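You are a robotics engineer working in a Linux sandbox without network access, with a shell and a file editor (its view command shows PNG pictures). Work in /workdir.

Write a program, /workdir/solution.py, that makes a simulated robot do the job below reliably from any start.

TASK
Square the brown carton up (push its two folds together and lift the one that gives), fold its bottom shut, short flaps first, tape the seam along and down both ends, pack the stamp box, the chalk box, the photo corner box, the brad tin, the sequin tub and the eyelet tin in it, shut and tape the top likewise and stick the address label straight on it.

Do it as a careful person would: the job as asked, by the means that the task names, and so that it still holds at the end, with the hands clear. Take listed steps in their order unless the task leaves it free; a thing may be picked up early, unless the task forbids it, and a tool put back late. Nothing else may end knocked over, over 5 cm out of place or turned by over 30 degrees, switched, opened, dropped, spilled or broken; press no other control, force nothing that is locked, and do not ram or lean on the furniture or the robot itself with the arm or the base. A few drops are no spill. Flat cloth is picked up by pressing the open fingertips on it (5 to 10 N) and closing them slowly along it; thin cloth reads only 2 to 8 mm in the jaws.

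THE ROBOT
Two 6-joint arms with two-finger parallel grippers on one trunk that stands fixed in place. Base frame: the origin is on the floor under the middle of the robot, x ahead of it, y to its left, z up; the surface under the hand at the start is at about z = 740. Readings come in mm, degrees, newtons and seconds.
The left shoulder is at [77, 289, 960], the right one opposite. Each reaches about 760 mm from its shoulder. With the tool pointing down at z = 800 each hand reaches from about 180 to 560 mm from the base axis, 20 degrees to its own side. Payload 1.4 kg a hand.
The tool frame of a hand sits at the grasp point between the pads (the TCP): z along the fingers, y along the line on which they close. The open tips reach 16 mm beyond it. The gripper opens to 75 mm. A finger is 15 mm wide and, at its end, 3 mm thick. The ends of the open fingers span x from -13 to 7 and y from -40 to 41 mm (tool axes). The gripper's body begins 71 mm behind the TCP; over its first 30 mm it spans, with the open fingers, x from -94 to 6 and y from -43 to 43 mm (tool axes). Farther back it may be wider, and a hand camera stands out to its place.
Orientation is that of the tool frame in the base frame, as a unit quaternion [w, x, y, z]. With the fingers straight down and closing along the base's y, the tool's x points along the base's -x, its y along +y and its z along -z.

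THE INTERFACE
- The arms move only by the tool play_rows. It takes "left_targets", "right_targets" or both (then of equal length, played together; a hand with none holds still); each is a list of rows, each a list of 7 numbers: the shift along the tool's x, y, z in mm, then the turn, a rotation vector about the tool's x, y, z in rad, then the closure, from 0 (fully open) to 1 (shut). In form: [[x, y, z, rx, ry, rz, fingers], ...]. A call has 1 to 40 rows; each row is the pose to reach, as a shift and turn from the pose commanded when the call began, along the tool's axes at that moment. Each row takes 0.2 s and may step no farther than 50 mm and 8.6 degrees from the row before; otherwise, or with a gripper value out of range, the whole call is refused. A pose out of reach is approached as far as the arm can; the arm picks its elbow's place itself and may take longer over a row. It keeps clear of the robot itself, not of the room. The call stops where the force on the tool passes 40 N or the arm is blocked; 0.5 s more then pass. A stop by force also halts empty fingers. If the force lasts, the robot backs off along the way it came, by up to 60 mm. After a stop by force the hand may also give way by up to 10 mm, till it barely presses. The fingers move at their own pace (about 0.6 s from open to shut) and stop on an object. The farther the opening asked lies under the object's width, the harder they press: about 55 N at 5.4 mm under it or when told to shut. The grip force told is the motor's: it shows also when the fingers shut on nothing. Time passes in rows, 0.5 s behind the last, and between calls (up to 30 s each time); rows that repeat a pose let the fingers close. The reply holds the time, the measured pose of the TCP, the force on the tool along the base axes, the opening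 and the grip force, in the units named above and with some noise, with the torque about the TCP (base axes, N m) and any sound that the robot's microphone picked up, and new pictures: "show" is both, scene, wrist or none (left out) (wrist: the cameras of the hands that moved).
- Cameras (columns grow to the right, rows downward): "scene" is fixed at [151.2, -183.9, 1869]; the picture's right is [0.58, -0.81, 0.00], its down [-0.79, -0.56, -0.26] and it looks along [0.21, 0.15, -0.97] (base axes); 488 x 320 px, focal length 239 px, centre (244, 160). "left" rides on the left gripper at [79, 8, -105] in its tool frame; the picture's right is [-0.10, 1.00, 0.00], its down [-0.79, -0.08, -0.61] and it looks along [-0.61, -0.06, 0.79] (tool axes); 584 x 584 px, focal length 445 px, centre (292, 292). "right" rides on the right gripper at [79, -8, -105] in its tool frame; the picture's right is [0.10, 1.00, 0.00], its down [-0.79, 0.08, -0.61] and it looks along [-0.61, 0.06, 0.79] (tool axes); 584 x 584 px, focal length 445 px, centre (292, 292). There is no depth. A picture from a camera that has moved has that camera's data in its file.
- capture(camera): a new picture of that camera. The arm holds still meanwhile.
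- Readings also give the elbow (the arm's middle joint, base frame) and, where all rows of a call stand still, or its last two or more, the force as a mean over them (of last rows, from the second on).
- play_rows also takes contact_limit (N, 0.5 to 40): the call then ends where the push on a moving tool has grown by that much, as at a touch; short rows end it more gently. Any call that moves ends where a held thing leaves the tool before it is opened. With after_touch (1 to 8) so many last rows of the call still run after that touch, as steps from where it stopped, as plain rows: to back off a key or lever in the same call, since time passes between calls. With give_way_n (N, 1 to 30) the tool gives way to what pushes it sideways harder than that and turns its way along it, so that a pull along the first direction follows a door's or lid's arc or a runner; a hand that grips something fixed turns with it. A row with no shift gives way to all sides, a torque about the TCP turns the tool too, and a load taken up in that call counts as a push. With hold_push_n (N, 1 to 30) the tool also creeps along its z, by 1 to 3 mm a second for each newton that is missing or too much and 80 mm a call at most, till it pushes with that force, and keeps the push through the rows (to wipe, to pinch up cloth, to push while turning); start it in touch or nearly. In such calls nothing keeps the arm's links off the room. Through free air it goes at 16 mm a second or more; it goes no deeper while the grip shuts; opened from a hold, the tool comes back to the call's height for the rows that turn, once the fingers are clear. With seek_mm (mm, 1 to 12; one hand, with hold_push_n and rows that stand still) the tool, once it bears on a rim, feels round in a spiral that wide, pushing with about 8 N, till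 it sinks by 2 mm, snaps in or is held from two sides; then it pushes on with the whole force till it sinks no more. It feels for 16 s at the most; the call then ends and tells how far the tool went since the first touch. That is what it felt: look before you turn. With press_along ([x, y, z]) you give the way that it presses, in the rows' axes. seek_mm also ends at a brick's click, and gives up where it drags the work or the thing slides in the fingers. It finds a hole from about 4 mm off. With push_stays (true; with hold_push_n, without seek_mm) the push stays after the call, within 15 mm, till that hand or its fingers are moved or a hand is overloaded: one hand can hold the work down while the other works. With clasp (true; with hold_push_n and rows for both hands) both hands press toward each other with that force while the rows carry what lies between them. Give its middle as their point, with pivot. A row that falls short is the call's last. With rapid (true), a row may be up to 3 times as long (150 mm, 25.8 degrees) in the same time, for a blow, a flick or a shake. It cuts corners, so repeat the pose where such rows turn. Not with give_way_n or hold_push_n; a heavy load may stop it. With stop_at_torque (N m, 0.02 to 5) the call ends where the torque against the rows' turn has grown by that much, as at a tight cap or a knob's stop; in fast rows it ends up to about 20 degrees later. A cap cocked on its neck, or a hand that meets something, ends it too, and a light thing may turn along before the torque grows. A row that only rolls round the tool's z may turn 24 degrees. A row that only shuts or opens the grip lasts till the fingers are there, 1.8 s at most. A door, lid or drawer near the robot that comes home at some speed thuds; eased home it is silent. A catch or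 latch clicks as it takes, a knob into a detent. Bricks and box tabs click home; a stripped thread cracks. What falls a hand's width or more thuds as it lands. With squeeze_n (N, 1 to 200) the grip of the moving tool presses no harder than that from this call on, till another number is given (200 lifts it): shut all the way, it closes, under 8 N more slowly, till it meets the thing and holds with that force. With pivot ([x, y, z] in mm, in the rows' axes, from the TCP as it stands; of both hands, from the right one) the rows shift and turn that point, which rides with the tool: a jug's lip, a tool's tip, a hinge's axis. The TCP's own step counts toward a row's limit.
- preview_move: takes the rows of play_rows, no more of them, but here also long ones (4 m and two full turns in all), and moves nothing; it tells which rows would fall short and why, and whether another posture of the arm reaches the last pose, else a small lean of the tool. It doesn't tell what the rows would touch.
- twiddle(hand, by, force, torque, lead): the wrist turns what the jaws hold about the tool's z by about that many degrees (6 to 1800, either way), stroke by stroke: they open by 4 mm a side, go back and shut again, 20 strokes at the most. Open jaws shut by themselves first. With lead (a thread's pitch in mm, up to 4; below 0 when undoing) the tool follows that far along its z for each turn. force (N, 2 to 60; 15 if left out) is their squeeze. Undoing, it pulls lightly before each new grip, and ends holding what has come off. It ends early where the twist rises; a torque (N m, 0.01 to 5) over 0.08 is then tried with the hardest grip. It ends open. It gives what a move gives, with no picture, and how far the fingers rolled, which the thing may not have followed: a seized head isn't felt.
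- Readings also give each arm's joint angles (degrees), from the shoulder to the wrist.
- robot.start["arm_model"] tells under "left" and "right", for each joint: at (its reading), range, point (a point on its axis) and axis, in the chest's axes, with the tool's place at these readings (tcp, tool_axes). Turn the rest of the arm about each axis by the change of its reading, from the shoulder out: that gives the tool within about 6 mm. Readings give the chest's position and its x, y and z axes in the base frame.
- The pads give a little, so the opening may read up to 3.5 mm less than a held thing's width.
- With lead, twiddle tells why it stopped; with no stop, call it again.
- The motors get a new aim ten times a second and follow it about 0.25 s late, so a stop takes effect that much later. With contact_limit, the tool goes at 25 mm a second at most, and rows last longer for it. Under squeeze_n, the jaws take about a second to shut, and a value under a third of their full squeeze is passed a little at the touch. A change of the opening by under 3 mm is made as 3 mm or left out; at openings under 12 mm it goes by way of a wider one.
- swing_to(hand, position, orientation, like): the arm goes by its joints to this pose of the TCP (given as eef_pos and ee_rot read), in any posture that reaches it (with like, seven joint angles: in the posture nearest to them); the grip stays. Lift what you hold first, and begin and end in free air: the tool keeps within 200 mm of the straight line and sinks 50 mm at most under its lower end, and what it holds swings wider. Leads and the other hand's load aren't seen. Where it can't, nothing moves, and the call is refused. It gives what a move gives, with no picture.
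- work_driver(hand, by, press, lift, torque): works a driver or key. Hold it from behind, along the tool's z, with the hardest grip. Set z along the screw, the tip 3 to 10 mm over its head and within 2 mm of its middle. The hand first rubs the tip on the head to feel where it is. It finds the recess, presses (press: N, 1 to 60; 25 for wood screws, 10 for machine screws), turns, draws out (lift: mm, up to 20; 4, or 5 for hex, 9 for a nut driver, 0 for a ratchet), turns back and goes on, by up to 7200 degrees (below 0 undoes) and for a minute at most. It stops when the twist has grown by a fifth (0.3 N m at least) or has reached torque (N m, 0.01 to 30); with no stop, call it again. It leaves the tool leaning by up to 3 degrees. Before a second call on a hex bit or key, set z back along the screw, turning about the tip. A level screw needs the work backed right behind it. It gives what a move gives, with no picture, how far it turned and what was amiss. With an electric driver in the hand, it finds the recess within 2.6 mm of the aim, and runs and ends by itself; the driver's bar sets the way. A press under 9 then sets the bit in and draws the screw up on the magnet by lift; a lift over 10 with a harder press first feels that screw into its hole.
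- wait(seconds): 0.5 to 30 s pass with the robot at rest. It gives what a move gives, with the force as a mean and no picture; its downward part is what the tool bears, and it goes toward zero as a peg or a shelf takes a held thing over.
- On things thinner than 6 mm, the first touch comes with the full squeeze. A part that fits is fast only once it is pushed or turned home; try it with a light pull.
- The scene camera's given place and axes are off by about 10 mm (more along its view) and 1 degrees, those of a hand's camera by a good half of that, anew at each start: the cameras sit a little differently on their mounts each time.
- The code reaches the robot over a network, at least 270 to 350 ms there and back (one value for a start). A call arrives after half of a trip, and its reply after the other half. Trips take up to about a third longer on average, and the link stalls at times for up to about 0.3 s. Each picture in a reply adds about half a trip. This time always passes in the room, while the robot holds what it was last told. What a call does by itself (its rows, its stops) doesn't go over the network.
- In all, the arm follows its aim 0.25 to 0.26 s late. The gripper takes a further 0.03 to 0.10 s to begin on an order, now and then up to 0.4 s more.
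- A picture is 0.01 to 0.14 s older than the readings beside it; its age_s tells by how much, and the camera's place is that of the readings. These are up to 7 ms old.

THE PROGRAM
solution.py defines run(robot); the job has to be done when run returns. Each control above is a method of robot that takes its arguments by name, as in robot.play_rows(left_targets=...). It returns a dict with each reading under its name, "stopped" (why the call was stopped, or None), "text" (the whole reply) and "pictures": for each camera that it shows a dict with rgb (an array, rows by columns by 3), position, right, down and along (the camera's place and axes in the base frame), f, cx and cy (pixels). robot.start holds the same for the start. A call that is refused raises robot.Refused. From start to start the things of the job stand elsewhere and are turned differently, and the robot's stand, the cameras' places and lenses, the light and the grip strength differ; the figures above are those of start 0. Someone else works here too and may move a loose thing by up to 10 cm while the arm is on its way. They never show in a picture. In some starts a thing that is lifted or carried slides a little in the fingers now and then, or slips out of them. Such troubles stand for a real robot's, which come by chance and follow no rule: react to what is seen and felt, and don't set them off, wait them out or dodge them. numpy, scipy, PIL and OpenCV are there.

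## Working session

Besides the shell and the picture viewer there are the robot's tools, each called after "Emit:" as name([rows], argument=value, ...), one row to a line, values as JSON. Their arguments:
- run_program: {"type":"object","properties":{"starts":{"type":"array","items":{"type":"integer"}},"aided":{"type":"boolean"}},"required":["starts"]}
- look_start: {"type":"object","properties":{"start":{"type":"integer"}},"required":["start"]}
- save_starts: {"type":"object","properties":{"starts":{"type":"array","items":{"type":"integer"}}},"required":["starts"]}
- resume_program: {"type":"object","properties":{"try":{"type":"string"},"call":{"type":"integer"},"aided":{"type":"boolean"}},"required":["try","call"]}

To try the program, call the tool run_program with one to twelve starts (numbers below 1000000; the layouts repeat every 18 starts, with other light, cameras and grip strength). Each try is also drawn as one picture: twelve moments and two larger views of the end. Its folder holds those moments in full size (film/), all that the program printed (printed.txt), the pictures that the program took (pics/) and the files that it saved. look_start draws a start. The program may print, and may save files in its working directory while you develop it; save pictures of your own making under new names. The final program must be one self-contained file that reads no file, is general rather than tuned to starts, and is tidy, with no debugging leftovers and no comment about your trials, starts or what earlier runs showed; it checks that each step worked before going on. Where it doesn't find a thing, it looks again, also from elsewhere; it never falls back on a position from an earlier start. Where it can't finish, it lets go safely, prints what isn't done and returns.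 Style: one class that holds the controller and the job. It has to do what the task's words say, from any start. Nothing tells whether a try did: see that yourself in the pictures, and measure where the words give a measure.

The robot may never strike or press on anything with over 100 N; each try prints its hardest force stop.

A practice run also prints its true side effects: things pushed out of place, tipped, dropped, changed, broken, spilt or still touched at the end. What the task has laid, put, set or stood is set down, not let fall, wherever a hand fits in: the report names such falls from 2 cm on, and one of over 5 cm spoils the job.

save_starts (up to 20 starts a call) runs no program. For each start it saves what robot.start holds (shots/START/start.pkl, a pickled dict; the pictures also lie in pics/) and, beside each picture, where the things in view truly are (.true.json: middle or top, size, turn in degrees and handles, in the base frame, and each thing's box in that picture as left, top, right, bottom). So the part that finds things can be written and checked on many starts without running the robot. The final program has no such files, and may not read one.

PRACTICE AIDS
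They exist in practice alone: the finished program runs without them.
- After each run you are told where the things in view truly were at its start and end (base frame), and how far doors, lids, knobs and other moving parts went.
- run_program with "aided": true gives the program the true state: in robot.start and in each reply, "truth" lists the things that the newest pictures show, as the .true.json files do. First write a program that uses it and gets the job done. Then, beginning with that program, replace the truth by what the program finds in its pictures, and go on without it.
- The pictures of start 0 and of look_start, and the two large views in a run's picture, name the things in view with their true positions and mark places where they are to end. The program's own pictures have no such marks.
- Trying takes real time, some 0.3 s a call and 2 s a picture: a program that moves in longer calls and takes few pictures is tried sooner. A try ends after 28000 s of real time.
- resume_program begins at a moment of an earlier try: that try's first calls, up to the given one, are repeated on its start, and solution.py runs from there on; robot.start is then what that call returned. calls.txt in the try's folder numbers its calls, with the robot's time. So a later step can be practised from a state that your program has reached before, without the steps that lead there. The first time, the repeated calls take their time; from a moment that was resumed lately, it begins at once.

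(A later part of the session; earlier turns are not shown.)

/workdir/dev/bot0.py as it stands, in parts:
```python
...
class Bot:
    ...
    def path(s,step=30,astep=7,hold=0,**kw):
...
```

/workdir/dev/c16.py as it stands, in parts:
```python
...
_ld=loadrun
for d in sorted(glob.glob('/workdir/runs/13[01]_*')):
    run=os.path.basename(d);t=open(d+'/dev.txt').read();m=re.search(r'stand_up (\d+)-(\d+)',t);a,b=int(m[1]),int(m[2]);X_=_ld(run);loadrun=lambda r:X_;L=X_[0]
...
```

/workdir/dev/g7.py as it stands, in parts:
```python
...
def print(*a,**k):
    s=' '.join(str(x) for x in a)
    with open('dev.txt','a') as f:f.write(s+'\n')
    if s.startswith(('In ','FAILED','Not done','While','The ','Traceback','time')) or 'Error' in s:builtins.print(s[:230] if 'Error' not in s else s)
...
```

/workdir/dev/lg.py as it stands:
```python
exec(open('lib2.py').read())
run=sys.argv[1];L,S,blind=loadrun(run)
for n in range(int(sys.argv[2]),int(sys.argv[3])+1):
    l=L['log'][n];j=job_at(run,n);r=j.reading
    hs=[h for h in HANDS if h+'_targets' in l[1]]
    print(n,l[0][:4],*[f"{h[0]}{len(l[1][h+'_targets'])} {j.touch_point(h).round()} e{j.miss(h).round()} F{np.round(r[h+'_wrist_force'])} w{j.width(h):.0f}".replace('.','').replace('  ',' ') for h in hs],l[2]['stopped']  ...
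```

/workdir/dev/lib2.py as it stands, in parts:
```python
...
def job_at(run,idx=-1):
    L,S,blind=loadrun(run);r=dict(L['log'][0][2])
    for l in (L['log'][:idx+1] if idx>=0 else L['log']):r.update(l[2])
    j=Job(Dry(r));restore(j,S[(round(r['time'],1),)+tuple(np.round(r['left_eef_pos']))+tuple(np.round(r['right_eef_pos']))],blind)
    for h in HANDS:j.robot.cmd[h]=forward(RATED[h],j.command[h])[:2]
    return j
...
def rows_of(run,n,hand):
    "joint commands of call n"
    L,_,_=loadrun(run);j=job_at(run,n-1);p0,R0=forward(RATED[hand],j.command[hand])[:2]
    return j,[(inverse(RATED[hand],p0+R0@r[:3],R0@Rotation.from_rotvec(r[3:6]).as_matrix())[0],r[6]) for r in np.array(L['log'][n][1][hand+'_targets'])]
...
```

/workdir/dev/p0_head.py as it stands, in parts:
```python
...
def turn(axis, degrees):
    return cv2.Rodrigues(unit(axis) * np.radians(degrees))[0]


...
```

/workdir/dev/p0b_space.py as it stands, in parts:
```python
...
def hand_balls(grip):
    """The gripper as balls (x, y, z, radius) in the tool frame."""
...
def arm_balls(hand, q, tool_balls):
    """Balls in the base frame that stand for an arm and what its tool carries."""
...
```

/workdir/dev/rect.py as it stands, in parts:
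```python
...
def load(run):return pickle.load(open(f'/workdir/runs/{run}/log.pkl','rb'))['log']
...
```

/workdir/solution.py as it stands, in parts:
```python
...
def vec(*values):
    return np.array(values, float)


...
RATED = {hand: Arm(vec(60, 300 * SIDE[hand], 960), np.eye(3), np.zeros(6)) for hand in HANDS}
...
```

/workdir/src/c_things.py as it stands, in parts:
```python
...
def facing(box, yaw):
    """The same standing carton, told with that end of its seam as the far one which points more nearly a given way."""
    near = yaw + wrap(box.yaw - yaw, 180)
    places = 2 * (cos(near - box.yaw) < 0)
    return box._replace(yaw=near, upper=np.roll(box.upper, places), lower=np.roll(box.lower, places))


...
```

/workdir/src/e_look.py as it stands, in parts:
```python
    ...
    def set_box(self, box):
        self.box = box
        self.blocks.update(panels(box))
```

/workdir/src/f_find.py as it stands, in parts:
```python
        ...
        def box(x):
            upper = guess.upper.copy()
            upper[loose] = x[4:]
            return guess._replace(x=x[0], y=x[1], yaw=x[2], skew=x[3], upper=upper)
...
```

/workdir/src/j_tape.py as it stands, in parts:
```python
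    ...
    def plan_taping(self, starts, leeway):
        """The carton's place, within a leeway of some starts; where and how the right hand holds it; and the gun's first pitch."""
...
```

```bash
cd /workdir/dev; export OMP_NUM_THREADS=1; grep -E '^    (29[0-9]|30[0-5]|35[6-9]|36[0-6]|55[4-9]|56[0-9]) ' ../runs/131_start68/dev.txt | cut -c1-110; python3 lg.py 131_start68 300 305; grep -h -E '^    [0-9]+ \((94|104|110|116|121|126|131|136), 10\)' ../runs/13[01]_*/dev.txt | awk '{print $2}' | sort | uniq -c | tr '\n' ' '
```

```text
    292 (-131, -44) [-130.   -3.  -44.] [-0.  3. -0.] [-3. -6. -4.]
    294 (-124, -44) [-122.   -2.  -43.] [-0.  4. -1.] [-5. -9. -3.]
    295 (-124, -44) [-121.    0.  -42.] [-0.  4. -3.] [-5. -8. -3.]
    296 (-123, -32) [-121.    3.  -35.] [-0.  2. -0.] [ -8.  -2. -12.]
    297 (-123, -18) [-121.    2.  -24.] [-0.  1.  0.] [ -7.  -1. -11.]
    298 (-123, -6) [-121.   -0.  -11.] [-0.  1.  0.] [ -6.  -1. -11.]
    299 (-121, 4) [-104.   -3.   12.] [-0.  4. -0.] [-1. -2. -8.]
    300 (-105, 12) [-94.   5.   8.] [-0. -1.  0.] [-1. -1. -7.]
    356 (20, 12) [21. -1.  7.] [10. -1.  0.] [-10.   4.   1.]
    357 (40, 12) [39. -0.  7.] [10. -0.  0.] [-11.   5.  -0.]
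    358 (60, 12) [64. -1.  7.] [7. 1. 0.] [-12.   7.  -1.]
    359 (80, 12) [81. -0.  6.] [6. 1. 0.] [-16.   8.  -1.]
    362 (94, 10) [95.  0.  7.] [5. 1. 0.] [-17.   7.  -2.]
    363 (104, 10) [103.   1.   6.] [ 6. -0.  0.] [-17.   7.  -2.]
    554 (20, 12) [21. -0.  8.] [ 4. -0.  0.] [-10.   4.   1.]
    555 (40, 12) [39. -2.  8.] [4. 1. 0.] [-10.   5.   1.]
    556 (60, 12) [60.  1.  8.] [4. 0. 0.] [-12.   7.   1.]
    557 (80, 12) [78.  1.  7.] [ 6. -1.  0.] [-15.   6.   1.]
    560 (94, 10) [95.  0.  7.] [ 5. -1.  0.] [-17.   7.  -3.]
    561 (104, 10) [105.  -0.   7.] [ 4. -1.  0.] [-18.   8.  -2.]
    562 (110, 10) [127.   2. -26.] [-9. -3.  0.] [-11.   5.  -4.]
    563 (126, -10) [127.   3. -20.] [-0. -3.  0.] [-13.   7.  -5.]
    564 (124, -12) [125.   3. -26.] [-0. -5. 11.] [ 6.  2. -9.]
    565 (124, -23) [124.  -5. -15.] [-0. -1.  5.] [-4.  6. -3.]
    566 (124, -34) [123.  -2. -32.] [0. 1. 3.] [23. -8. -5.]
    567 (124, -44) [123.   0. -43.] [0. 1. 2.] [19. -8. -5.]
    568 (124, -45) [125.   1. -43.] [-0.  0.  1.] [11. -6. -5.]
    569 (124, -45) [125.   4. -48.] [-0. -3.  3.] [20. -8. -4.]
300 play l5 [374 -2 933] e[ 9 7 -4] F[-1 -2 -7] w22 r5 [467 46 927] e[ 4 3 -2] F[-3 -2 10] w45 
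301 play l6 [382 -1 933] e[0 0 0] F[ 2 -1 0] w22 r6 [468 48 930] e[-0 -0 -0] F[-0 0 2] w45 stopped in row 5 (left hand): the arm was blocked (arm near the other arm); the commanded pose is now the measured one
302 play l3 [383 -0 933] e[0 0 0] F[ 2 0 -5] w22 r3 [468 48 930] e[-0 0 0] F[-2 -2 -0] w45 
303 play l6 [361 38 940] e[ 2 -5 6] F[ 2 -6 -1] w22 
304 play r6 [469 49 931] e[0 0 1] F[-0 -0 -0] w65 
305 play r6 [468 47 976] e[-0 -1 -4] F[ 0 1 -5] w65 
     47 (104,      35 (110,      14 (116,      48 (94, 
```

```bash
cd /workdir/dev; export OMP_NUM_THREADS=1; cat > c19.py <<'E'
exec(open('lib2.py').read())
import re,os
_ld=loadrun;_bc=best_climb;R=[]
def best_climb(*a):r=_bc(*a);R.append(r[1]);return r
for d in sorted(glob.glob('/workdir/runs/13[01]_*')):
    run=os.path.basename(d);t=open(d+'/dev.txt').read();X_=_ld(run);loadrun=lambda r:X_;o=[]
    for m in re.finditer(r'fold_long_flaps (\d+)-(\d+)',t):
        j=job_at(run,int(m[2]));j.set_box(facing(j.box,j.taping_place[2]));dd=(vec(*j.box[:2],0)-vec(*j.taping_place[:2],0))@turn(Z,j.box.yaw)
        for pl in(j.box[:3],j.taping_place):
            try:j.plan_taping([pl],0)
            except Trouble:pass
        o.append(f"{j.taping_place.round()} d({dd[0]:.0f},{dd[1]:.0f},{j.box.yaw-j.taping_place[2]:.0f}) r{R[-2]:.0f}/{R[-1]:.0f}".replace('.',''))
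    print(run[9:],*o,'snap',re.findall(r'\(124, -45\)',t).__len__())
E
python3 c19.py; cat > c20.py <<'E'
exec(open('lib2.py').read())
run='131_start68';j,l=rows_of(run,301,'left');j,r=rows_of(run,301,'right')
for (a,ga),(b,gb) in zip(l,r):
    A_=arm_balls(RATED['left'],a,hand_balls(.7));B=arm_balls(RATED['right'],b,hand_balls(gb));D=cdist(A_[:,:3],B[:,:3])-A_[:,3:]-B[:,3];i=np.unravel_index(D.argmin(),D.shape);print(round(D.min()),i,len(A_),A_[i[0]],B[i[1]])
E
python3 c20.py
```

```text
36 [397  23  26] d(0,0,-0) r16/17 [416 100  38] d(7,-1,1) r7/7 snap 8
38 [405  23  27] d(2,-2,-2) r6/17 [419  88  35] d(-1,-1,1) r8/8 snap 6
39 [396  12  26] d(4,1,-2) r15/17 [412 105  38] d(5,-5,-0) r-3/5 snap 6
40 [402  25  26] d(6,1,2) r17/17 [436  15  30] d(-0,-2,0) r14/14 snap 6
41 [398  15  26] d(10,-5,1) r17/17 [443  19  30] d(3,-0,0) r11/11 snap 8
42 [403  14  25] d(4,-3,-1) r15/15 [440  24  28] d(2,-6,0) r11/11 snap 9
43 [401  15  24] d(2,-2,2) r15/14 [446  42  29] d(3,-3,1) r8/8 snap 16
44 [407  19  28] d(7,-5,1) r14/16 [443  14  27] d(-7,-1,-1) r11/14 snap 6
49 [405  17  25] d(2,-6,0) r14/15 [429  70  30] d(4,-13,-0) r1/8 snap 6
52 [393  13  27] d(8,-3,-0) r17/16 [441  32  30] d(1,-4,-0) r11/11 snap 9
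53 [388  41  30] d(8,-12,-2) r2/13 [405  61  38] d(7,1,-0) r-3/2 snap 4
54 [397   8  29] d(5,3,-0) r17/17 [416  74  41] d(4,-1,-1) r6/10 snap 8
55 [387  16  31] d(5,-9,-1) r10/17 [405  52  39] d(3,-3,-1) r-2/3 snap 9
56 [396  10  30] d(-2,-4,-3) r11/18 [424  77  38] d(1,-5,-0) r5/10 snap 8
57 [393  10  29] d(2,-1,-1) r17/17 [410  62  39] d(4,-2,-0) r3/8 snap 8
63 [392  10  29] d(8,2,1) r16/17 [410  79  37] d(5,-6,-1) r-2/6 snap 8
64 [398  13  28] d(1,-11,-2) r17/17 [430  21  32] d(2,-1,0) r14/14 snap 6
65 [398  13  29] d(7,-3,-1) r17/17 [426  61  36] d(1,-3,-1) r6/11 snap 9
66 [398  17  30] d(9,-9,0) r17/17 [436   8  29] d(2,4,1) r13/13 snap 9
67 [391  12  28] d(7,-6,-0) r16/15 [429  38  31] d(5,-5,1) r9/11 snap 9
68 [445  42  33] d(4,-8,-4) r-8/11 [445  13  29] d(2,1,0) r14/14 snap 6
69 [442  33  29] d(3,-7,1) r9/12 [444   7  28] d(5,1,1) r15/15 snap 6
71 [386  18  31] d(2,-15,-2) r6/16 snap 4
14 (np.int64(12), np.int64(54)) 60 [ 329.   -59.1 1133.3    5. ] [ 358.4 -102.6 1120.    35. ]
12 (np.int64(12), np.int64(54)) 60 [ 333.8  -58.  1130.3    5. ] [ 358.2 -102.7 1121.2   35. ]
10 (np.int64(12), np.int64(54)) 60 [ 338.6  -57.  1127.2    5. ] [ 357.9 -102.9 1122.7   35. ]
10 (np.int64(12), np.int64(54)) 60 [ 343.1  -55.5 1121.7    5. ] [ 357.3 -103.3 1125.8   35. ]
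10 (np.int64(12), np.int64(54)) 60 [ 343.1  -55.5 1121.7    5. ] [ 357.3 -103.3 1125.8   35. ]
10 (np.int64(12), np.int64(54)) 60 [ 343.1  -55.5 1121.7    5. ] [ 357.3 -103.3 1125.8   35. ]
```

```bash
cd /workdir/dev; export OMP_NUM_THREADS=1; cat > c21.py <<'E'
exec(open('lib2.py').read())
import os
for d in sorted(glob.glob('/workdir/runs/'+sys.argv[1]+'_*')):
    run=os.path.basename(d);L=pickle.load(open(d+'/log.pkl','rb'))
    for n,l in enumerate(L['log']):
        if l[2].get('stopped') or 'out of reach' in l[2].get('text',''):print(run,n,l[0],[(k[:1],len(v)) for k,v in l[1].items() if 'targets' in k],(l[2]['stopped'] or [x for x in l[2]['text'].split('\n') if 'reach' in x][0])[:150])
E
python3 c21.py 131
```

```text
131_start54 49 play_rows [('l', 6)] stopped in row 1 (left hand): the force on the tool passed its limit at 40 N (the readings are from after the stop); the commanded pose is now the mea
131_start54 651 play_rows [('r', 6)] right hand out of reach, approached as far as the arm can: row 1 (row 1: the arm can't take that pose from this posture; short by 0.0 mm and 3.0 degre
131_start55 500 play_rows [('r', 6)] right hand out of reach, approached as far as the arm can: row 1 (row 1: the arm can't take that pose from this posture; short by 0.0 mm and 3.0 degre
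131_start55 630 play_rows [('r', 6)] stopped in row 1 (right hand): the force on the tool passed its limit at 40 N (the readings are from after the stop); the commanded pose is now the me
131_start56 357 play_rows [('r', 13)] right hand out of reach, approached as far as the arm can: row 10 (row 10: the arm would meet the robot's body; short by 4.0 mm and 0.0 degrees)
131_start63 132 play_rows [('l', 33), ('r', 33)] stopped in row 23 (left hand): the force on the tool passed its limit at 40 N (the readings are from after the stop); the commanded pose is now the me
131_start65 671 play_rows [('l', 6)] stopped in row 6 (left hand): the held thing left the tool; the commanded pose is now the measured one
131_start67 330 play_rows [('l', 29)] stopped in row 23 (left hand): the held thing left the tool; the commanded pose is now the measured one
131_start68 301 play_rows [('l', 6), ('r', 6)] stopped in row 5 (left hand): the arm was blocked (arm near the other arm); the commanded pose is now the measured one
131_start69 924 play_rows [('r', 6)] stopped in row 2 (right hand): the force on the tool passed its limit at 40 N (the readings are from after the stop); the commanded pose is now the me
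```

```bash
cd /workdir; wc -l src/*.py; cat src/h_carton.py
```

```text
   317 src/a_geometry.py
    77 src/b_sight.py
   147 src/c_things.py
   303 src/d_motion.py
   224 src/e_look.py
   115 src/f_find.py
   257 src/g_handle.py
   156 src/h_carton.py
   163 src/i_flaps.py
   208 src/j_tape.py
    51 src/k_pack.py
    96 src/l_label.py
    79 src/y_job.py
     4 src/z_run.py
  2197 total

    # -------------------------------------------------------------- the carton

    def begin(self, stage):
        """Takes both hands through free air to the first stage of a move that they make together."""
        for hand, aim in zip(HANDS, stage):
            self.travel(hand, *aim[:3])

    def squaring_place(self):
        return vec(max(400, self.mat[0] - EDGE_BEFORE_MAT + 125), 60, -90)

    def work_place(self, yaw):
        return vec(max(392, self.mat[0] - EDGE_BEFORE_MAT + 100), 12, yaw)

    def slide_flat(self):
        """Slides the flat carton, under a fingertip of either hand, to where both reach its folds."""
        goal = self.squaring_place()
        for _ in range(4):
            start = vec(*self.box[:3])
            if np.all(np.abs(goal - start) < (15, 20, 6)):
                return

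            def aim(hand, yaw, tilt, part, up=0.0, press=0.0, pull=0.0):
                at = lambda x, y, yaw: vec(x, y, MAT_TOP + 12) - SIDE[hand] * 130 * heading(yaw)
                R, way = down(yaw, tilt), unit(at(*goal) - at(*start))
                return Aim(tip_at(at(*start + part * (goal - start)) + up * Z, R), R, 1.0, pull * way - press * Z)
            leans = {}
            for hand in HANDS:
                room = self.room(hand, 1.0, ("box", "table"), True)
                options = [(0.05 * abs(yaw) + 0.3 * abs(tilt), (yaw, tilt)) for yaw in range(-90, 91, 30) for tilt in (-20, -10, 0, 10, 20)]
                leans[hand] = roomiest(options, lambda lean: (room(*aim(hand, *lean, part, up)) for part in (0, 1) for up in (0, 50)))[0]
            stage = lambda *how: [aim(hand, *leans[hand], *how) for hand in HANDS]
            self.begin(stage(0, 50))
            self.both(stage(0, 5), stage(0, 0, 4), speed=60, exact=True)
            self.both(*[stage(part, 0, 4.5, 1.5) for part in np.linspace(0.1, 1, 5)], speed=50, rest=2)
            self.both(stage(1), stage(1, 50), speed=100)
            self.inspect(self.box._replace(x=goal[0], y=goal[1], yaw=goal[2]))
        raise Trouble("the flat carton does not follow the fingers")

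    def fold_aims(self, depth):
        """Functions for the aims of the left hand, which braces the left fold, and of the right, which lifts the other.

        The right hand's lower fingertip lies behind the fold, by a depth below its hinge, and its upper one over the wall beyond.
        """
        R = turn(Z, self.box.yaw + 90)
        hinge = vec(self.box.x, self.box.y, MAT_TOP) - (110 - 80 * cos(self.box.skew)) * R[:, 1]

        def brace(push, press=2.0, out=0.0, up=0.0, lean=45):
            axes = R @ down(0, 0, -lean)
            return Aim(tip_at(hinge + R @ vec(0, 222 + out - 0.3 * push, 1 + up), axes), axes, 1.0, R @ vec(0, -push, -press))

        def lift(skew, push, press=0.0, out=0.0, up=0.0):
            tilt, fold = min(25, skew / 3), vec(0, -160 * cos(skew), 4 + 160 * sin(skew))
            axes = R @ turn(X, 17) @ down(0, tilt)
            z = fold[2] - depth + 3 * sin(tilt)
            y = fold[1] - max(4 * sin(skew), (4 - (fold[2] - z) * cos(skew)) / max(sin(skew), 0.3) if skew > 76 else 0)
            force = push * unit(vec(0, 220, 4) - fold) - press * Z
            return Aim(hinge + R @ vec(0, y - out + 0.35 * push, z + up) - axes @ LOWER_TIP, axes, 0.2, R @ force)
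        self.contact["right"] = LOWER_TIP
        skew = max(self.box.skew, FLAT_SKEW) if depth > 5 else FLAT_SKEW
        self.begin((brace(0, 0, 10, 50), lift(skew, 0, 0, 10, 50)))
        self.both((brace(0, 0, 7, 20), lift(skew, 0, 0, 10, 20)), speed=80, rest=2, exact=True)
        self.both((brace(0, 2, 5), lift(skew, 0, 0, 10)), speed=50, rest=2, exact=True)
        return brace, lift

    def crack_folds(self, depth):
        """Pushes the flat carton's folds together and lifts the right one; it gives only to a fingertip at its hinge's height."""
        brace, lift = self.fold_aims(depth)
        stages = lambda *steps: [(brace(push), lift(skew, push)) for skew, push in steps]
        self.both(*stages((2, 14)), speed=25, rest=2)
        self.both(*stages((6, 14), (7, 27), (9, 27), (13, 22), (18, 16), (24, 12), (32, 8), (42, 6)), speed=25, rest=2)
        gives = self.miss("right")[1] > -10
        if gives:
            self.both(*stages((60, 4), (75, 3), (90, 2), (75, 2), (60, 1), (45, 1), (28, 0)), speed=70)
        else:
            self.both(*stages((24, 8), (12, 8), (3, 8), (2, 0)), speed=50)
        self.both((brace(0, 0, 15, 30), lift(28 if gives else 2, 0, 0, 35)), speed=80)
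        self.contact["right"] = FINGERTIP
        self.inspect(self.box._replace(skew=22.0), self.box)

    def square_up(self):
        """Lifts the fold that gives, and bends it well past upright so that the carton stays square."""
        for depth in (-0.5, -3, 2, -5, 4):
            if self.box.skew < 10:
                self.slide_flat()
                self.crack_folds(depth)
        if self.box.skew < 10:
            raise Trouble("the fold does not give")
        box = self.box
        brace, lift = self.fold_aims(14.5)
        self.doubts = [box._replace(skew=skew, y=y) for skew, y in ((30.0, box.y + 20), (80.0, 15))]
        skews = np.linspace(box.skew, 90, 7)
        self.both(*[(brace(push), lift(skew, push)) for skew, push in zip(skews, np.interp(skews, (20, 45, 90), (8, 6, 3)))], speed=60)
        if np.linalg.norm(self.miss("right")) > 20:
            raise Trouble("the fold does not come up")
        self.both((brace(2, 0, 0, 20, 35), lift(90, 3, 2)), speed=40)
        slide = (15 - box.y - 80 * cos(box.skew)) * heading(box.yaw + 180)
        slid = lambda aim: aim._replace(p=aim.p + slide)
        self.both((slid(brace(4, 0, 0, 20, 35)), slid(lift(90, 3))), speed=60)
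        x, y, _ = vec(box.x, box.y, 0) + slide + 80 * cos(box.skew) * heading(box.yaw + 180)
        self.set_box(box._replace(x=x, y=y, skew=90.0))
        self.go("right", slid(lift(98, 3, 7)), speed=40)
        self.go("left", slid(brace(0, 0, 40, 28, 35)), slid(brace(0, 0, 170, 118, 35)), speed=100)
        self.go("right", *[slid(lift(skew, 1.5, 6)) for skew in (107, 115, 124, 132, 139)], speed=50, rest=15)
        self.go("right", *[slid(lift(*step)) for step in ((130, 0, 3), (115, 0, 1), (100, 0), (85, 0), (85, 0, 0, 25, 30))], speed=50)
        self.contact["right"] = FINGERTIP
        self.inspect()
        if abs(self.box.skew - 90) > 15:
            raise Trouble("the carton does not stay square")

    def turn_over(self, axis, offset, place, sweep=90):
        """Clasps the carton between two fingertips on an axis of its own, off its middle by an offset, and turns it on its way to a place.

        While both its ends are open it tends to fold flat again, so the fingertips are set askew against that.
        """
        box = self.box
        askew, squeeze = -4 * Y * (max(*box.upper, *box.lower) < 45), 8.5
        half = np.abs(axis) @ (114, 84, 0) + 2
        across = np.degrees(np.arctan2(axis[1], axis[0])) - 90

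        def turned(part):
            x, y, yaw = vec(*box[:3]) + min(1, 1.5 * part) * (place - vec(*box[:3]))
            return box._replace(x=x, y=y, yaw=yaw, tipped=turn(axis, part * sweep) @ box.tipped)

        def aim(hand, roll, part, up, out, push=0.0):
            now = turned(part)
            R, side = turn(Z, now.yaw + across), SIDE[hand]
            axes = R @ turn(Y, roll + 0.91 * part * sweep - 90) @ turn(X, -36 * side) @ down()
            point = middle_of(now) + turn(Z, now.yaw) @ now.tipped @ (offset + side * askew) + side * (half + out) * R[:, 1] + up * Z
            return Aim(tip_at(point, axes), axes, 1.0, -side * push * R[:, 1])
        arc = [(part, (25 if part < 1 else 12) if sweep else 5, -1) for part in np.linspace(0, 1, 7)]
        rolls, steps = {}, [(0, 0, 25), (1, 5, 20), (0, 0, 0)] + arc
        for hand in HANDS:
            room = self.room(hand, 1.0, ("box",), True)
            rolls[hand], least = roomiest([(0, roll) for roll in range(-20, 126, 3)], lambda roll: (room(*aim(hand, roll, *step)) for step in steps), 60)
            if sweep and least < 10 and np.linalg.norm(place - box[:3]) > 15:
                self.turn_over(axis, offset, place, 0)
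                return self.turn_over(axis, offset, place)
        stage = lambda *step: [aim(hand, rolls[hand], *step) for hand in HANDS]
        self.begin(stage(0, 0, 25))
        self.both(stage(0, 0, 6), speed=100, rest=2, exact=True)
        self.both(stage(0, 0, -1, squeeze), speed=40)
        self.doubts = [turned(1)]
        self.both(*[stage(*step, squeeze) for step in arc], speed=100)
        self.both(stage(1, 5, -1, squeeze), speed=40)
        self.both(stage(1, 5, 0, 2), stage(1, 5, 6), speed=20)
        self.both(stage(1, 5, 20), speed=100)
        self.set_box(turned(1))
        self.doubts = [box]
        self.inspect()

    def stand_up(self):
        if self.box.tipped[2, 2] < 0.5:
            if self.box.skew < 78:
                self.square_up()
            self.turn_over(-X, vec(0, 3, 25), self.work_place(-90))
```

```bash
cd /workdir; cat src/g_handle.py; cat dev/sub.py
```

```text
    # ------------------------------------------------------- taking and putting

    def hold(self, hand, name, origin, axes, balls, weight, centre):
        """Notes what a hand holds, from the thing's own frame in the tool frame and its balls and weight in that frame."""
        self.held[hand] = Held(name, self.width(hand), origin, axes, moved(balls, origin, axes), weight, origin + axes @ centre)
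        self.blocks.pop(name, None)

    def carrier(self, name):
        return next((hand for hand in HANDS if self.held[hand].name == name), None)

    def approach(self, name, plan, grip):
        """Brings open fingers round a thing. The plan gives the hand and its pose; it is made anew where the thing is seen to have moved."""
        if name not in self.blocks:
            self.search(name)
        for _ in range(4):
            (hand, p, R), before = plan(), self.blocks[name]
            self.rest(OTHER[hand])
            self.travel(hand, p + 70 * Z, R, grip)
            if not self.find(name, [self.snap(hand)]):
                self.search(name)
            now = self.blocks[name]
            shift, twist = (now.centre - before.centre) * [1, 1, 0], wrap(yaw_of(now) - yaw_of(before), 180)
            if np.linalg.norm(shift) < 8 and abs(twist) < 6 and np.linalg.norm(self.aim[hand].p - p - 70 * Z) < 1:
                p, R = before.centre + shift + turn(Z, twist) @ (p - before.centre), turn(Z, twist) @ R
                for up in (45, 25, 0, 0):
                    self.go(hand, Aim(p + up * Z, R), speed=55, rest=3, exact=True)
                    if up == 0 and np.linalg.norm(self.miss(hand)) < 7:
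                        return hand
                raise Trouble(f"the fingers do not get round the {name}")
        raise Trouble(f"the {name} does not stay in its place")

    def seize(self, hand, name, width, force):
        self.grip(hand, 1.0, squeeze_n=force)
        if not -7 < self.width(hand) - width < 4:
            raise Trouble(f"the {name} is not between the fingers")

    def release(self, hand, grip):
        self.held[hand], self.contact[hand] = NOTHING, FINGERTIP
        self.grip(hand, grip, squeeze_n=200)

    # The items.

    @staticmethod
    def item_grasp(name, centre, yaw, tilt):
        item, R = ITEMS[name], down(yaw, tilt)
        pads = centre + (item.size[2] / 2 - 12) * Z + (8 * np.tan(np.radians(tilt)) - item.behind) * heading(yaw)
        return pads - 12 * R[:, 2], R

    def grasp_rooms(self, hand, name):
        """A function of an item's middle and the tool's yaw and tilt that yields the room on the way down to it."""
        grip = opening(ITEMS[name].size[1] + 24)
        room, over_table = self.room(hand, grip, (name, "table"), True), self.room(hand, grip, (name,), True)

        def rooms(*grasp):
            p, R = self.item_grasp(name, *grasp)
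            yield over_table(p, R) + 10
            yield from (room(p + up * Z, R) for up in (0, 70, 35))
        return rooms

    def plan_grasp(self, name, block):
        """The hand, yaw and tilt for taking an item, as near as can be to the tilt that packs it level; and their room."""
        rooms = {hand: self.grasp_rooms(hand, name) for hand in ITEMS[name].hands}
        yaws = range(-180, 180, 10) if is_round(name) else (yaw_of(block), yaw_of(block) + 180)
        options = [(0.25 * abs(tilt - ITEMS[name].tilt) + 6 * (SIDE[hand] * (block.centre[1] - 100) < 0), (hand, yaw, tilt))
                   for hand in rooms for yaw in yaws for tilt in range(-12, 61, 3)]
        return roomiest(options, lambda grasp: rooms[grasp[0]](block.centre, *grasp[1:]), 14)

    def table_room(self, name, block, spaces=(), slack=0.0):
        """How clear a thing that lay like that would be of the others, of some spaces and, with some slack, of the table's edge."""
        rim, others = footprint_balls(block), [block for key, block in self.blocks.items() if not key.startswith((name, "table"))]
        return min(gap_to_blocks(rim, stacked([*others, *spaces])), rim[:, 0].min() - self.mat[0] + EDGE_BEFORE_MAT + slack)

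    def shift_item(self, name):
        """Drags an item under two fingertips to a place where the fingers can get round it; it would catch on the mat's edge."""
        block, grip = self.blocks[name], opening(14)
        mat = Block(vec(*self.mat[:2], TABLE), turn(Z, self.mat[2]), vec(*MAT_HALF - 8, 50))
        steps = [mat] if gap_to_blocks(footprint_balls(block), stacked([mat])) > 0 else []
        rooms = {hand: self.room(hand, grip, (name,), True) for hand in HANDS}
        shifted = lambda shift: block._replace(centre=block.centre + shift)

        def aim(yaw, tilt, shift, push=NO_PUSH):
            return Aim(tip_at(block.centre + block.half[2] * Z + shift, down(yaw, tilt)), down(yaw, tilt), grip, push)

        def plan_press(shift):
            options = [(0.1 * abs(tilt), (hand, yaw, tilt)) for hand in HANDS for yaw in range(-120, 121, 20) for tilt in range(-40, 46, 5)]
            return roomiest(options, lambda way: (rooms[way[0]](*aim(*way[1:], at)) for at in (0, shift, 45 * Z, shift + 45 * Z)), 14)

        def shift_rooms(shift):
            yield from (self.table_room(name, shifted(part * shift), steps) + 12 * (1 - part) for part in (1, 0.7, 0.4))
            yield self.plan_grasp(name, shifted(shift))[1]
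            yield plan_press(shift)[1]
        options = [(0.04 * length, length * heading(way)) for length in (45, 70, 100, 130) for way in range(0, 360, 20)]
        shift, room = roomiest(options, shift_rooms, 14)
        if room < 1:
            raise Trouble(f"the {name} is out of reach")
        hand, *lean = plan_press(shift)[0]
        self.rest(OTHER[hand])
        self.travel(hand, *aim(*lean, 45 * Z)[:3])
        self.go(hand, aim(*lean, 4 * Z), aim(*lean, 0, -3 * Z), speed=60, exact=True)
        self.go(hand, *[aim(*lean, part * shift, unit(shift) - 3 * Z) for part in (0.2, 1)], speed=40, rest=2)
        self.go(hand, aim(*lean, shift), aim(*lean, shift + 45 * Z), speed=80)
        self.blocks[name] = shifted(shift)
        self.search(name)

    def reach_for(self, name):
        """The hand, yaw and tilt for taking an item, which is first dragged clear where it must be or where two grasps have failed."""
        if name not in self.blocks:
            self.search(name)
        for _ in range(3):
            grasp, room = self.plan_grasp(name, self.blocks[name])
            if room > 3 and self.grasps < 3:
                return grasp
            self.grasps = 0
            self.shift_item(name)
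        raise Trouble(f"the {name} is out of reach")

    def take_item(self, name):
        """Lifts an item, and gives the hand and its tilt."""
        def plan():
            hand, *lean = self.reach_for(name)
            return hand, *self.item_grasp(name, self.blocks[name].centre, *lean)
        hand, width = self.carrier(name), ITEMS[name].size[1]
        if not hand:
            self.grasps += 1
            hand = self.approach(name, plan, opening(width + 24))
            self.seize(hand, name, width, 25)
            self.grasps = 0
            p, R = self.pose(hand)
            axes = R.T @ frame(Z, cross(R[:, 1], Z))
            self.hold(hand, name, (self.blocks[name].centre - p) @ R * [1, 0, 1], axes, item_balls(name), 0.6, np.zeros(3))
            self.go(hand, Aim(self.aim[hand].p + 70 * Z), speed=100)
        return hand, np.degrees(np.arcsin(self.held[hand].axes[2, 0]))

    def set_item_down(self, hand, place, yaw, tilt):
        """Lowers the held item, as level as the room allows, to a place on the table or on the carton's floor."""
        self.rest(OTHER[hand])
        held = self.held[hand]
        size = ITEMS[held.name].size
        grip = opening(size[1] + 8)
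        room = self.room(hand, grip, ("table",))

        def lowest(x):
            R = down(yaw + x[0], x[1], x[2])
            height = abs(x[3]) + 6 - ((held.balls[:, :3] - held.origin) @ R[2]).min()
            return place + vec(x[4], x[5], height) - R @ held.origin, R, height - size[2] / 2

        def merit(x):
            p, R, fall = lowest(x)
            return min(room(p, R), 7) - 0.2 * fall - 0.4 * max(0, fall - 16) - 0.3 * np.hypot(*x[4:]) - (0.02 if is_round(held.name) else 0.15) * abs(x[0])
        best = best_climb(merit, [(0, tilt, side, 8, 0, 0) for side in (0, -22, 22)], (6, 6, 8, 5, 4, 4), self.random, 18)[0]
        way, last = [lowest(best)[:2]], np.r_[lowest(best)[0][:2], best[:3]]
        while way[-1][0][2] < place[2] + (70 if place[2] < MAT_TOP + 1 else 225):
            pose = lambda x: (vec(*x[:2], way[-1][0][2] + 25), down(yaw + x[2], *x[3:]))
            last = climb(lambda x: min(room(*pose(x)), 25) - 0.012 * ((x - last) ** 2).sum(), last, (4, 4, 3, 4, 4), self.random, 8)[0]
            way.append(pose(last))
        if min(room(*pose) for pose in way) < -1:
            raise Trouble(f"there is no room for the {held.name}")
        self.travel(hand, *way[-1], speed=150)
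        for i in range(len(way) - 2, -1, -2):
            self.go(hand, *way[max(i - 1, 0):i + 1][::-1], speed=60, rest=3, exact=True)
            if np.linalg.norm(self.miss(hand)) > 14:
                raise Trouble(f"the {held.name} is caught on its way down")
        self.blocks[held.name] = Block(place + vec(*best[4:], size[2] / 2), turn(Z, yaw + best[0]), size / 2)
        self.release(hand, grip)
        self.go(hand, *way[1:], speed=80)

    def set_aside(self, name):
        """Puts an item on a free place beside the working space, from which it can be taken with a tilt nearer to that for packing."""
        hand, tilt = self.take_item(name)
        item, rooms, spaces = ITEMS[name], self.grasp_rooms(hand, name), self.working_space()

        def place_rooms(next_tilt, option):
            centre, yaw = option
            yield self.table_room(name, Block(centre, turn(Z, yaw), item.size / 2), spaces) / 2.5
            yield from rooms(centre, yaw, tilt)
            yield from rooms(centre, yaw, next_tilt)
        places = cuboid(range(220, 740, 20), SIDE[hand] * np.arange(230, 720, 20), (TABLE + item.size[2] / 2,))
        options = [(0.01 * abs(abs(centre[1]) - 330), (centre, yaw)) for centre in places for yaw in range(-120, 121, 30)]
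        for leeway in (0, 10, 22, 90):
            (centre, yaw), room = roomiest(options, partial(place_rooms, np.clip(tilt, item.tilt - leeway, item.tilt + leeway)), 14)
            if room > 2:
                return self.set_item_down(hand, vec(*centre[:2], TABLE), yaw, tilt)
        raise Trouble(f"there is no free place for the {name}")

    def working_space(self):
        """The strip of table on which the carton is worked; while it is flat, also its way there and the room for bracing it."""
        space = [Block(vec(500, 55, TABLE), np.eye(3), vec(400, 245, 50))]
        if self.box.skew < 45:
            space.append(Block(vec(self.squaring_place()[0], 300, TABLE), np.eye(3), vec(110, 55, 50)))
            space += [Block(vec(x, y, TABLE), turn(Z, yaw), vec(200, 145, 50)) for x, y, yaw in np.linspace(self.box[:3], self.squaring_place(), 5)]
        return space

    def clear_away(self, name):
        if name not in self.blocks or gap_to_blocks(footprint_balls(self.blocks[name]), stacked(self.working_space())) < 0:
            self.set_aside(name)

    # The tape gun. For taping the hand holds it reversed, with the camera over the roll.

    @staticmethod
    def gun_grasp(place, reverse):
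        R = turn(Z, place[2])
        return vec(*place[:2], GUN_HEIGHT) + R @ (vec(25, 0, -9) if reverse else vec(15, 0, -8)), R @ down(180 * reverse)

    def take_gun(self, *reversals):
        """Lifts the gun, the first of some ways round for which there is room."""
        def plan():
            room = self.room("left", 0.2, ("gun", "table"), True)
            grasps = [self.gun_grasp(gun_place(self.blocks["gun"]), reverse) for reverse in reversals]
            return "left", *max(grasps, key=lambda grasp: min(5, room(*grasp), room(grasp[0] + 70 * Z, grasp[1])))
        if not self.carrier("gun"):
            self.approach("gun", plan, 0.2)
            self.seize("left", "gun", 20, 200)
            place, (p, R) = gun_place(self.blocks["gun"]), self.pose("left")
            self.hold_gun((vec(*place[:2], GUN_HEIGHT) - p) @ R * [1, 0, 1], down(180 * (R[:, 0] @ heading(place[2]) > 0)).T)
            self.go("left", Aim(self.aim["left"].p + 70 * Z), speed=100)

    def hold_gun(self, origin, axes):
        self.hold("left", "gun", origin, axes, GUN_BALLS, *GUN_WEIGHT)
        self.contact["left"] = origin + axes @ ROLLER

    def lay_gun(self, place):
        held = self.held["left"]
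        R = turn(Z, place[2]) @ held.axes.T
        p = vec(*place[:2], GUN_HEIGHT) - R @ held.origin
        self.travel("left", p + 50 * Z, R, speed=150)
        self.go("left", Aim(p + 2 * Z), speed=60, exact=True)
        self.held["left"] = held._replace(weight=0.0)
        self.go("left", Aim(p - 2 * Z), speed=40)
        self.blocks["gun"] = gun_block(*place)
        self.release("left", 0.2)
        self.go("left", Aim(p + 70 * Z), speed=100)

    def parking_place(self):
        """A free place beside the working space where the left hand can take the gun either way round."""
        room = self.room("left", 0.2, ("gun", "table"), True)

        def rooms(place):
            yield from (room(p + up * Z, R) for p, R in (self.gun_grasp(place, way) for way in (True, False)) for up in (0, 70))
            yield self.table_room("gun", gun_block(*place), self.working_space()) / 2.5 + 6
        places = cuboid(range(260, 500, 10), range(400, 560, 15), range(70, 131, 10))
        return roomiest([(0.02 * np.linalg.norm(place - [330, 450, 90]), place) for place in places], rooms, 25)[0]

    def park_gun(self):
        self.take_gun(False, True)
        self.lay_gun(self.parking_place())

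    def return_gun(self):
        """Lays the gun where it was found, or as near to that as there is room."""
        self.take_gun(False)
        room = self.room("left", 0.2, ("table",), True)

        def rooms(place):
            yield from (room(p + up * Z, R) for p, R in [self.gun_grasp(place, False)] for up in (0, 70))
            yield self.table_room("gun", gun_block(*place), slack=30) + 8
        shifts = cuboid(range(-20, 21, 10), range(-20, 21, 10), (-5, 0, 5))
        self.lay_gun(roomiest([(0.2 * np.linalg.norm(shift * [1, 1, 3]), self.gun_home + shift) for shift in shifts], rooms, 15)[0])
def sub(f,a,b,n=1):
    f='/workdir/src/'+f;s=open(f).read();assert s.count(a)==n,(f,a,s.count(a));open(f,'w').write(s.replace(a,b))
def between(f,a,b,new):
    f='/workdir/src/'+f;s=open(f).read();i=s.index(a);k=s.index(b,i) if b else len(s);open(f,'w').write(s[:i]+new+s[k:])
```

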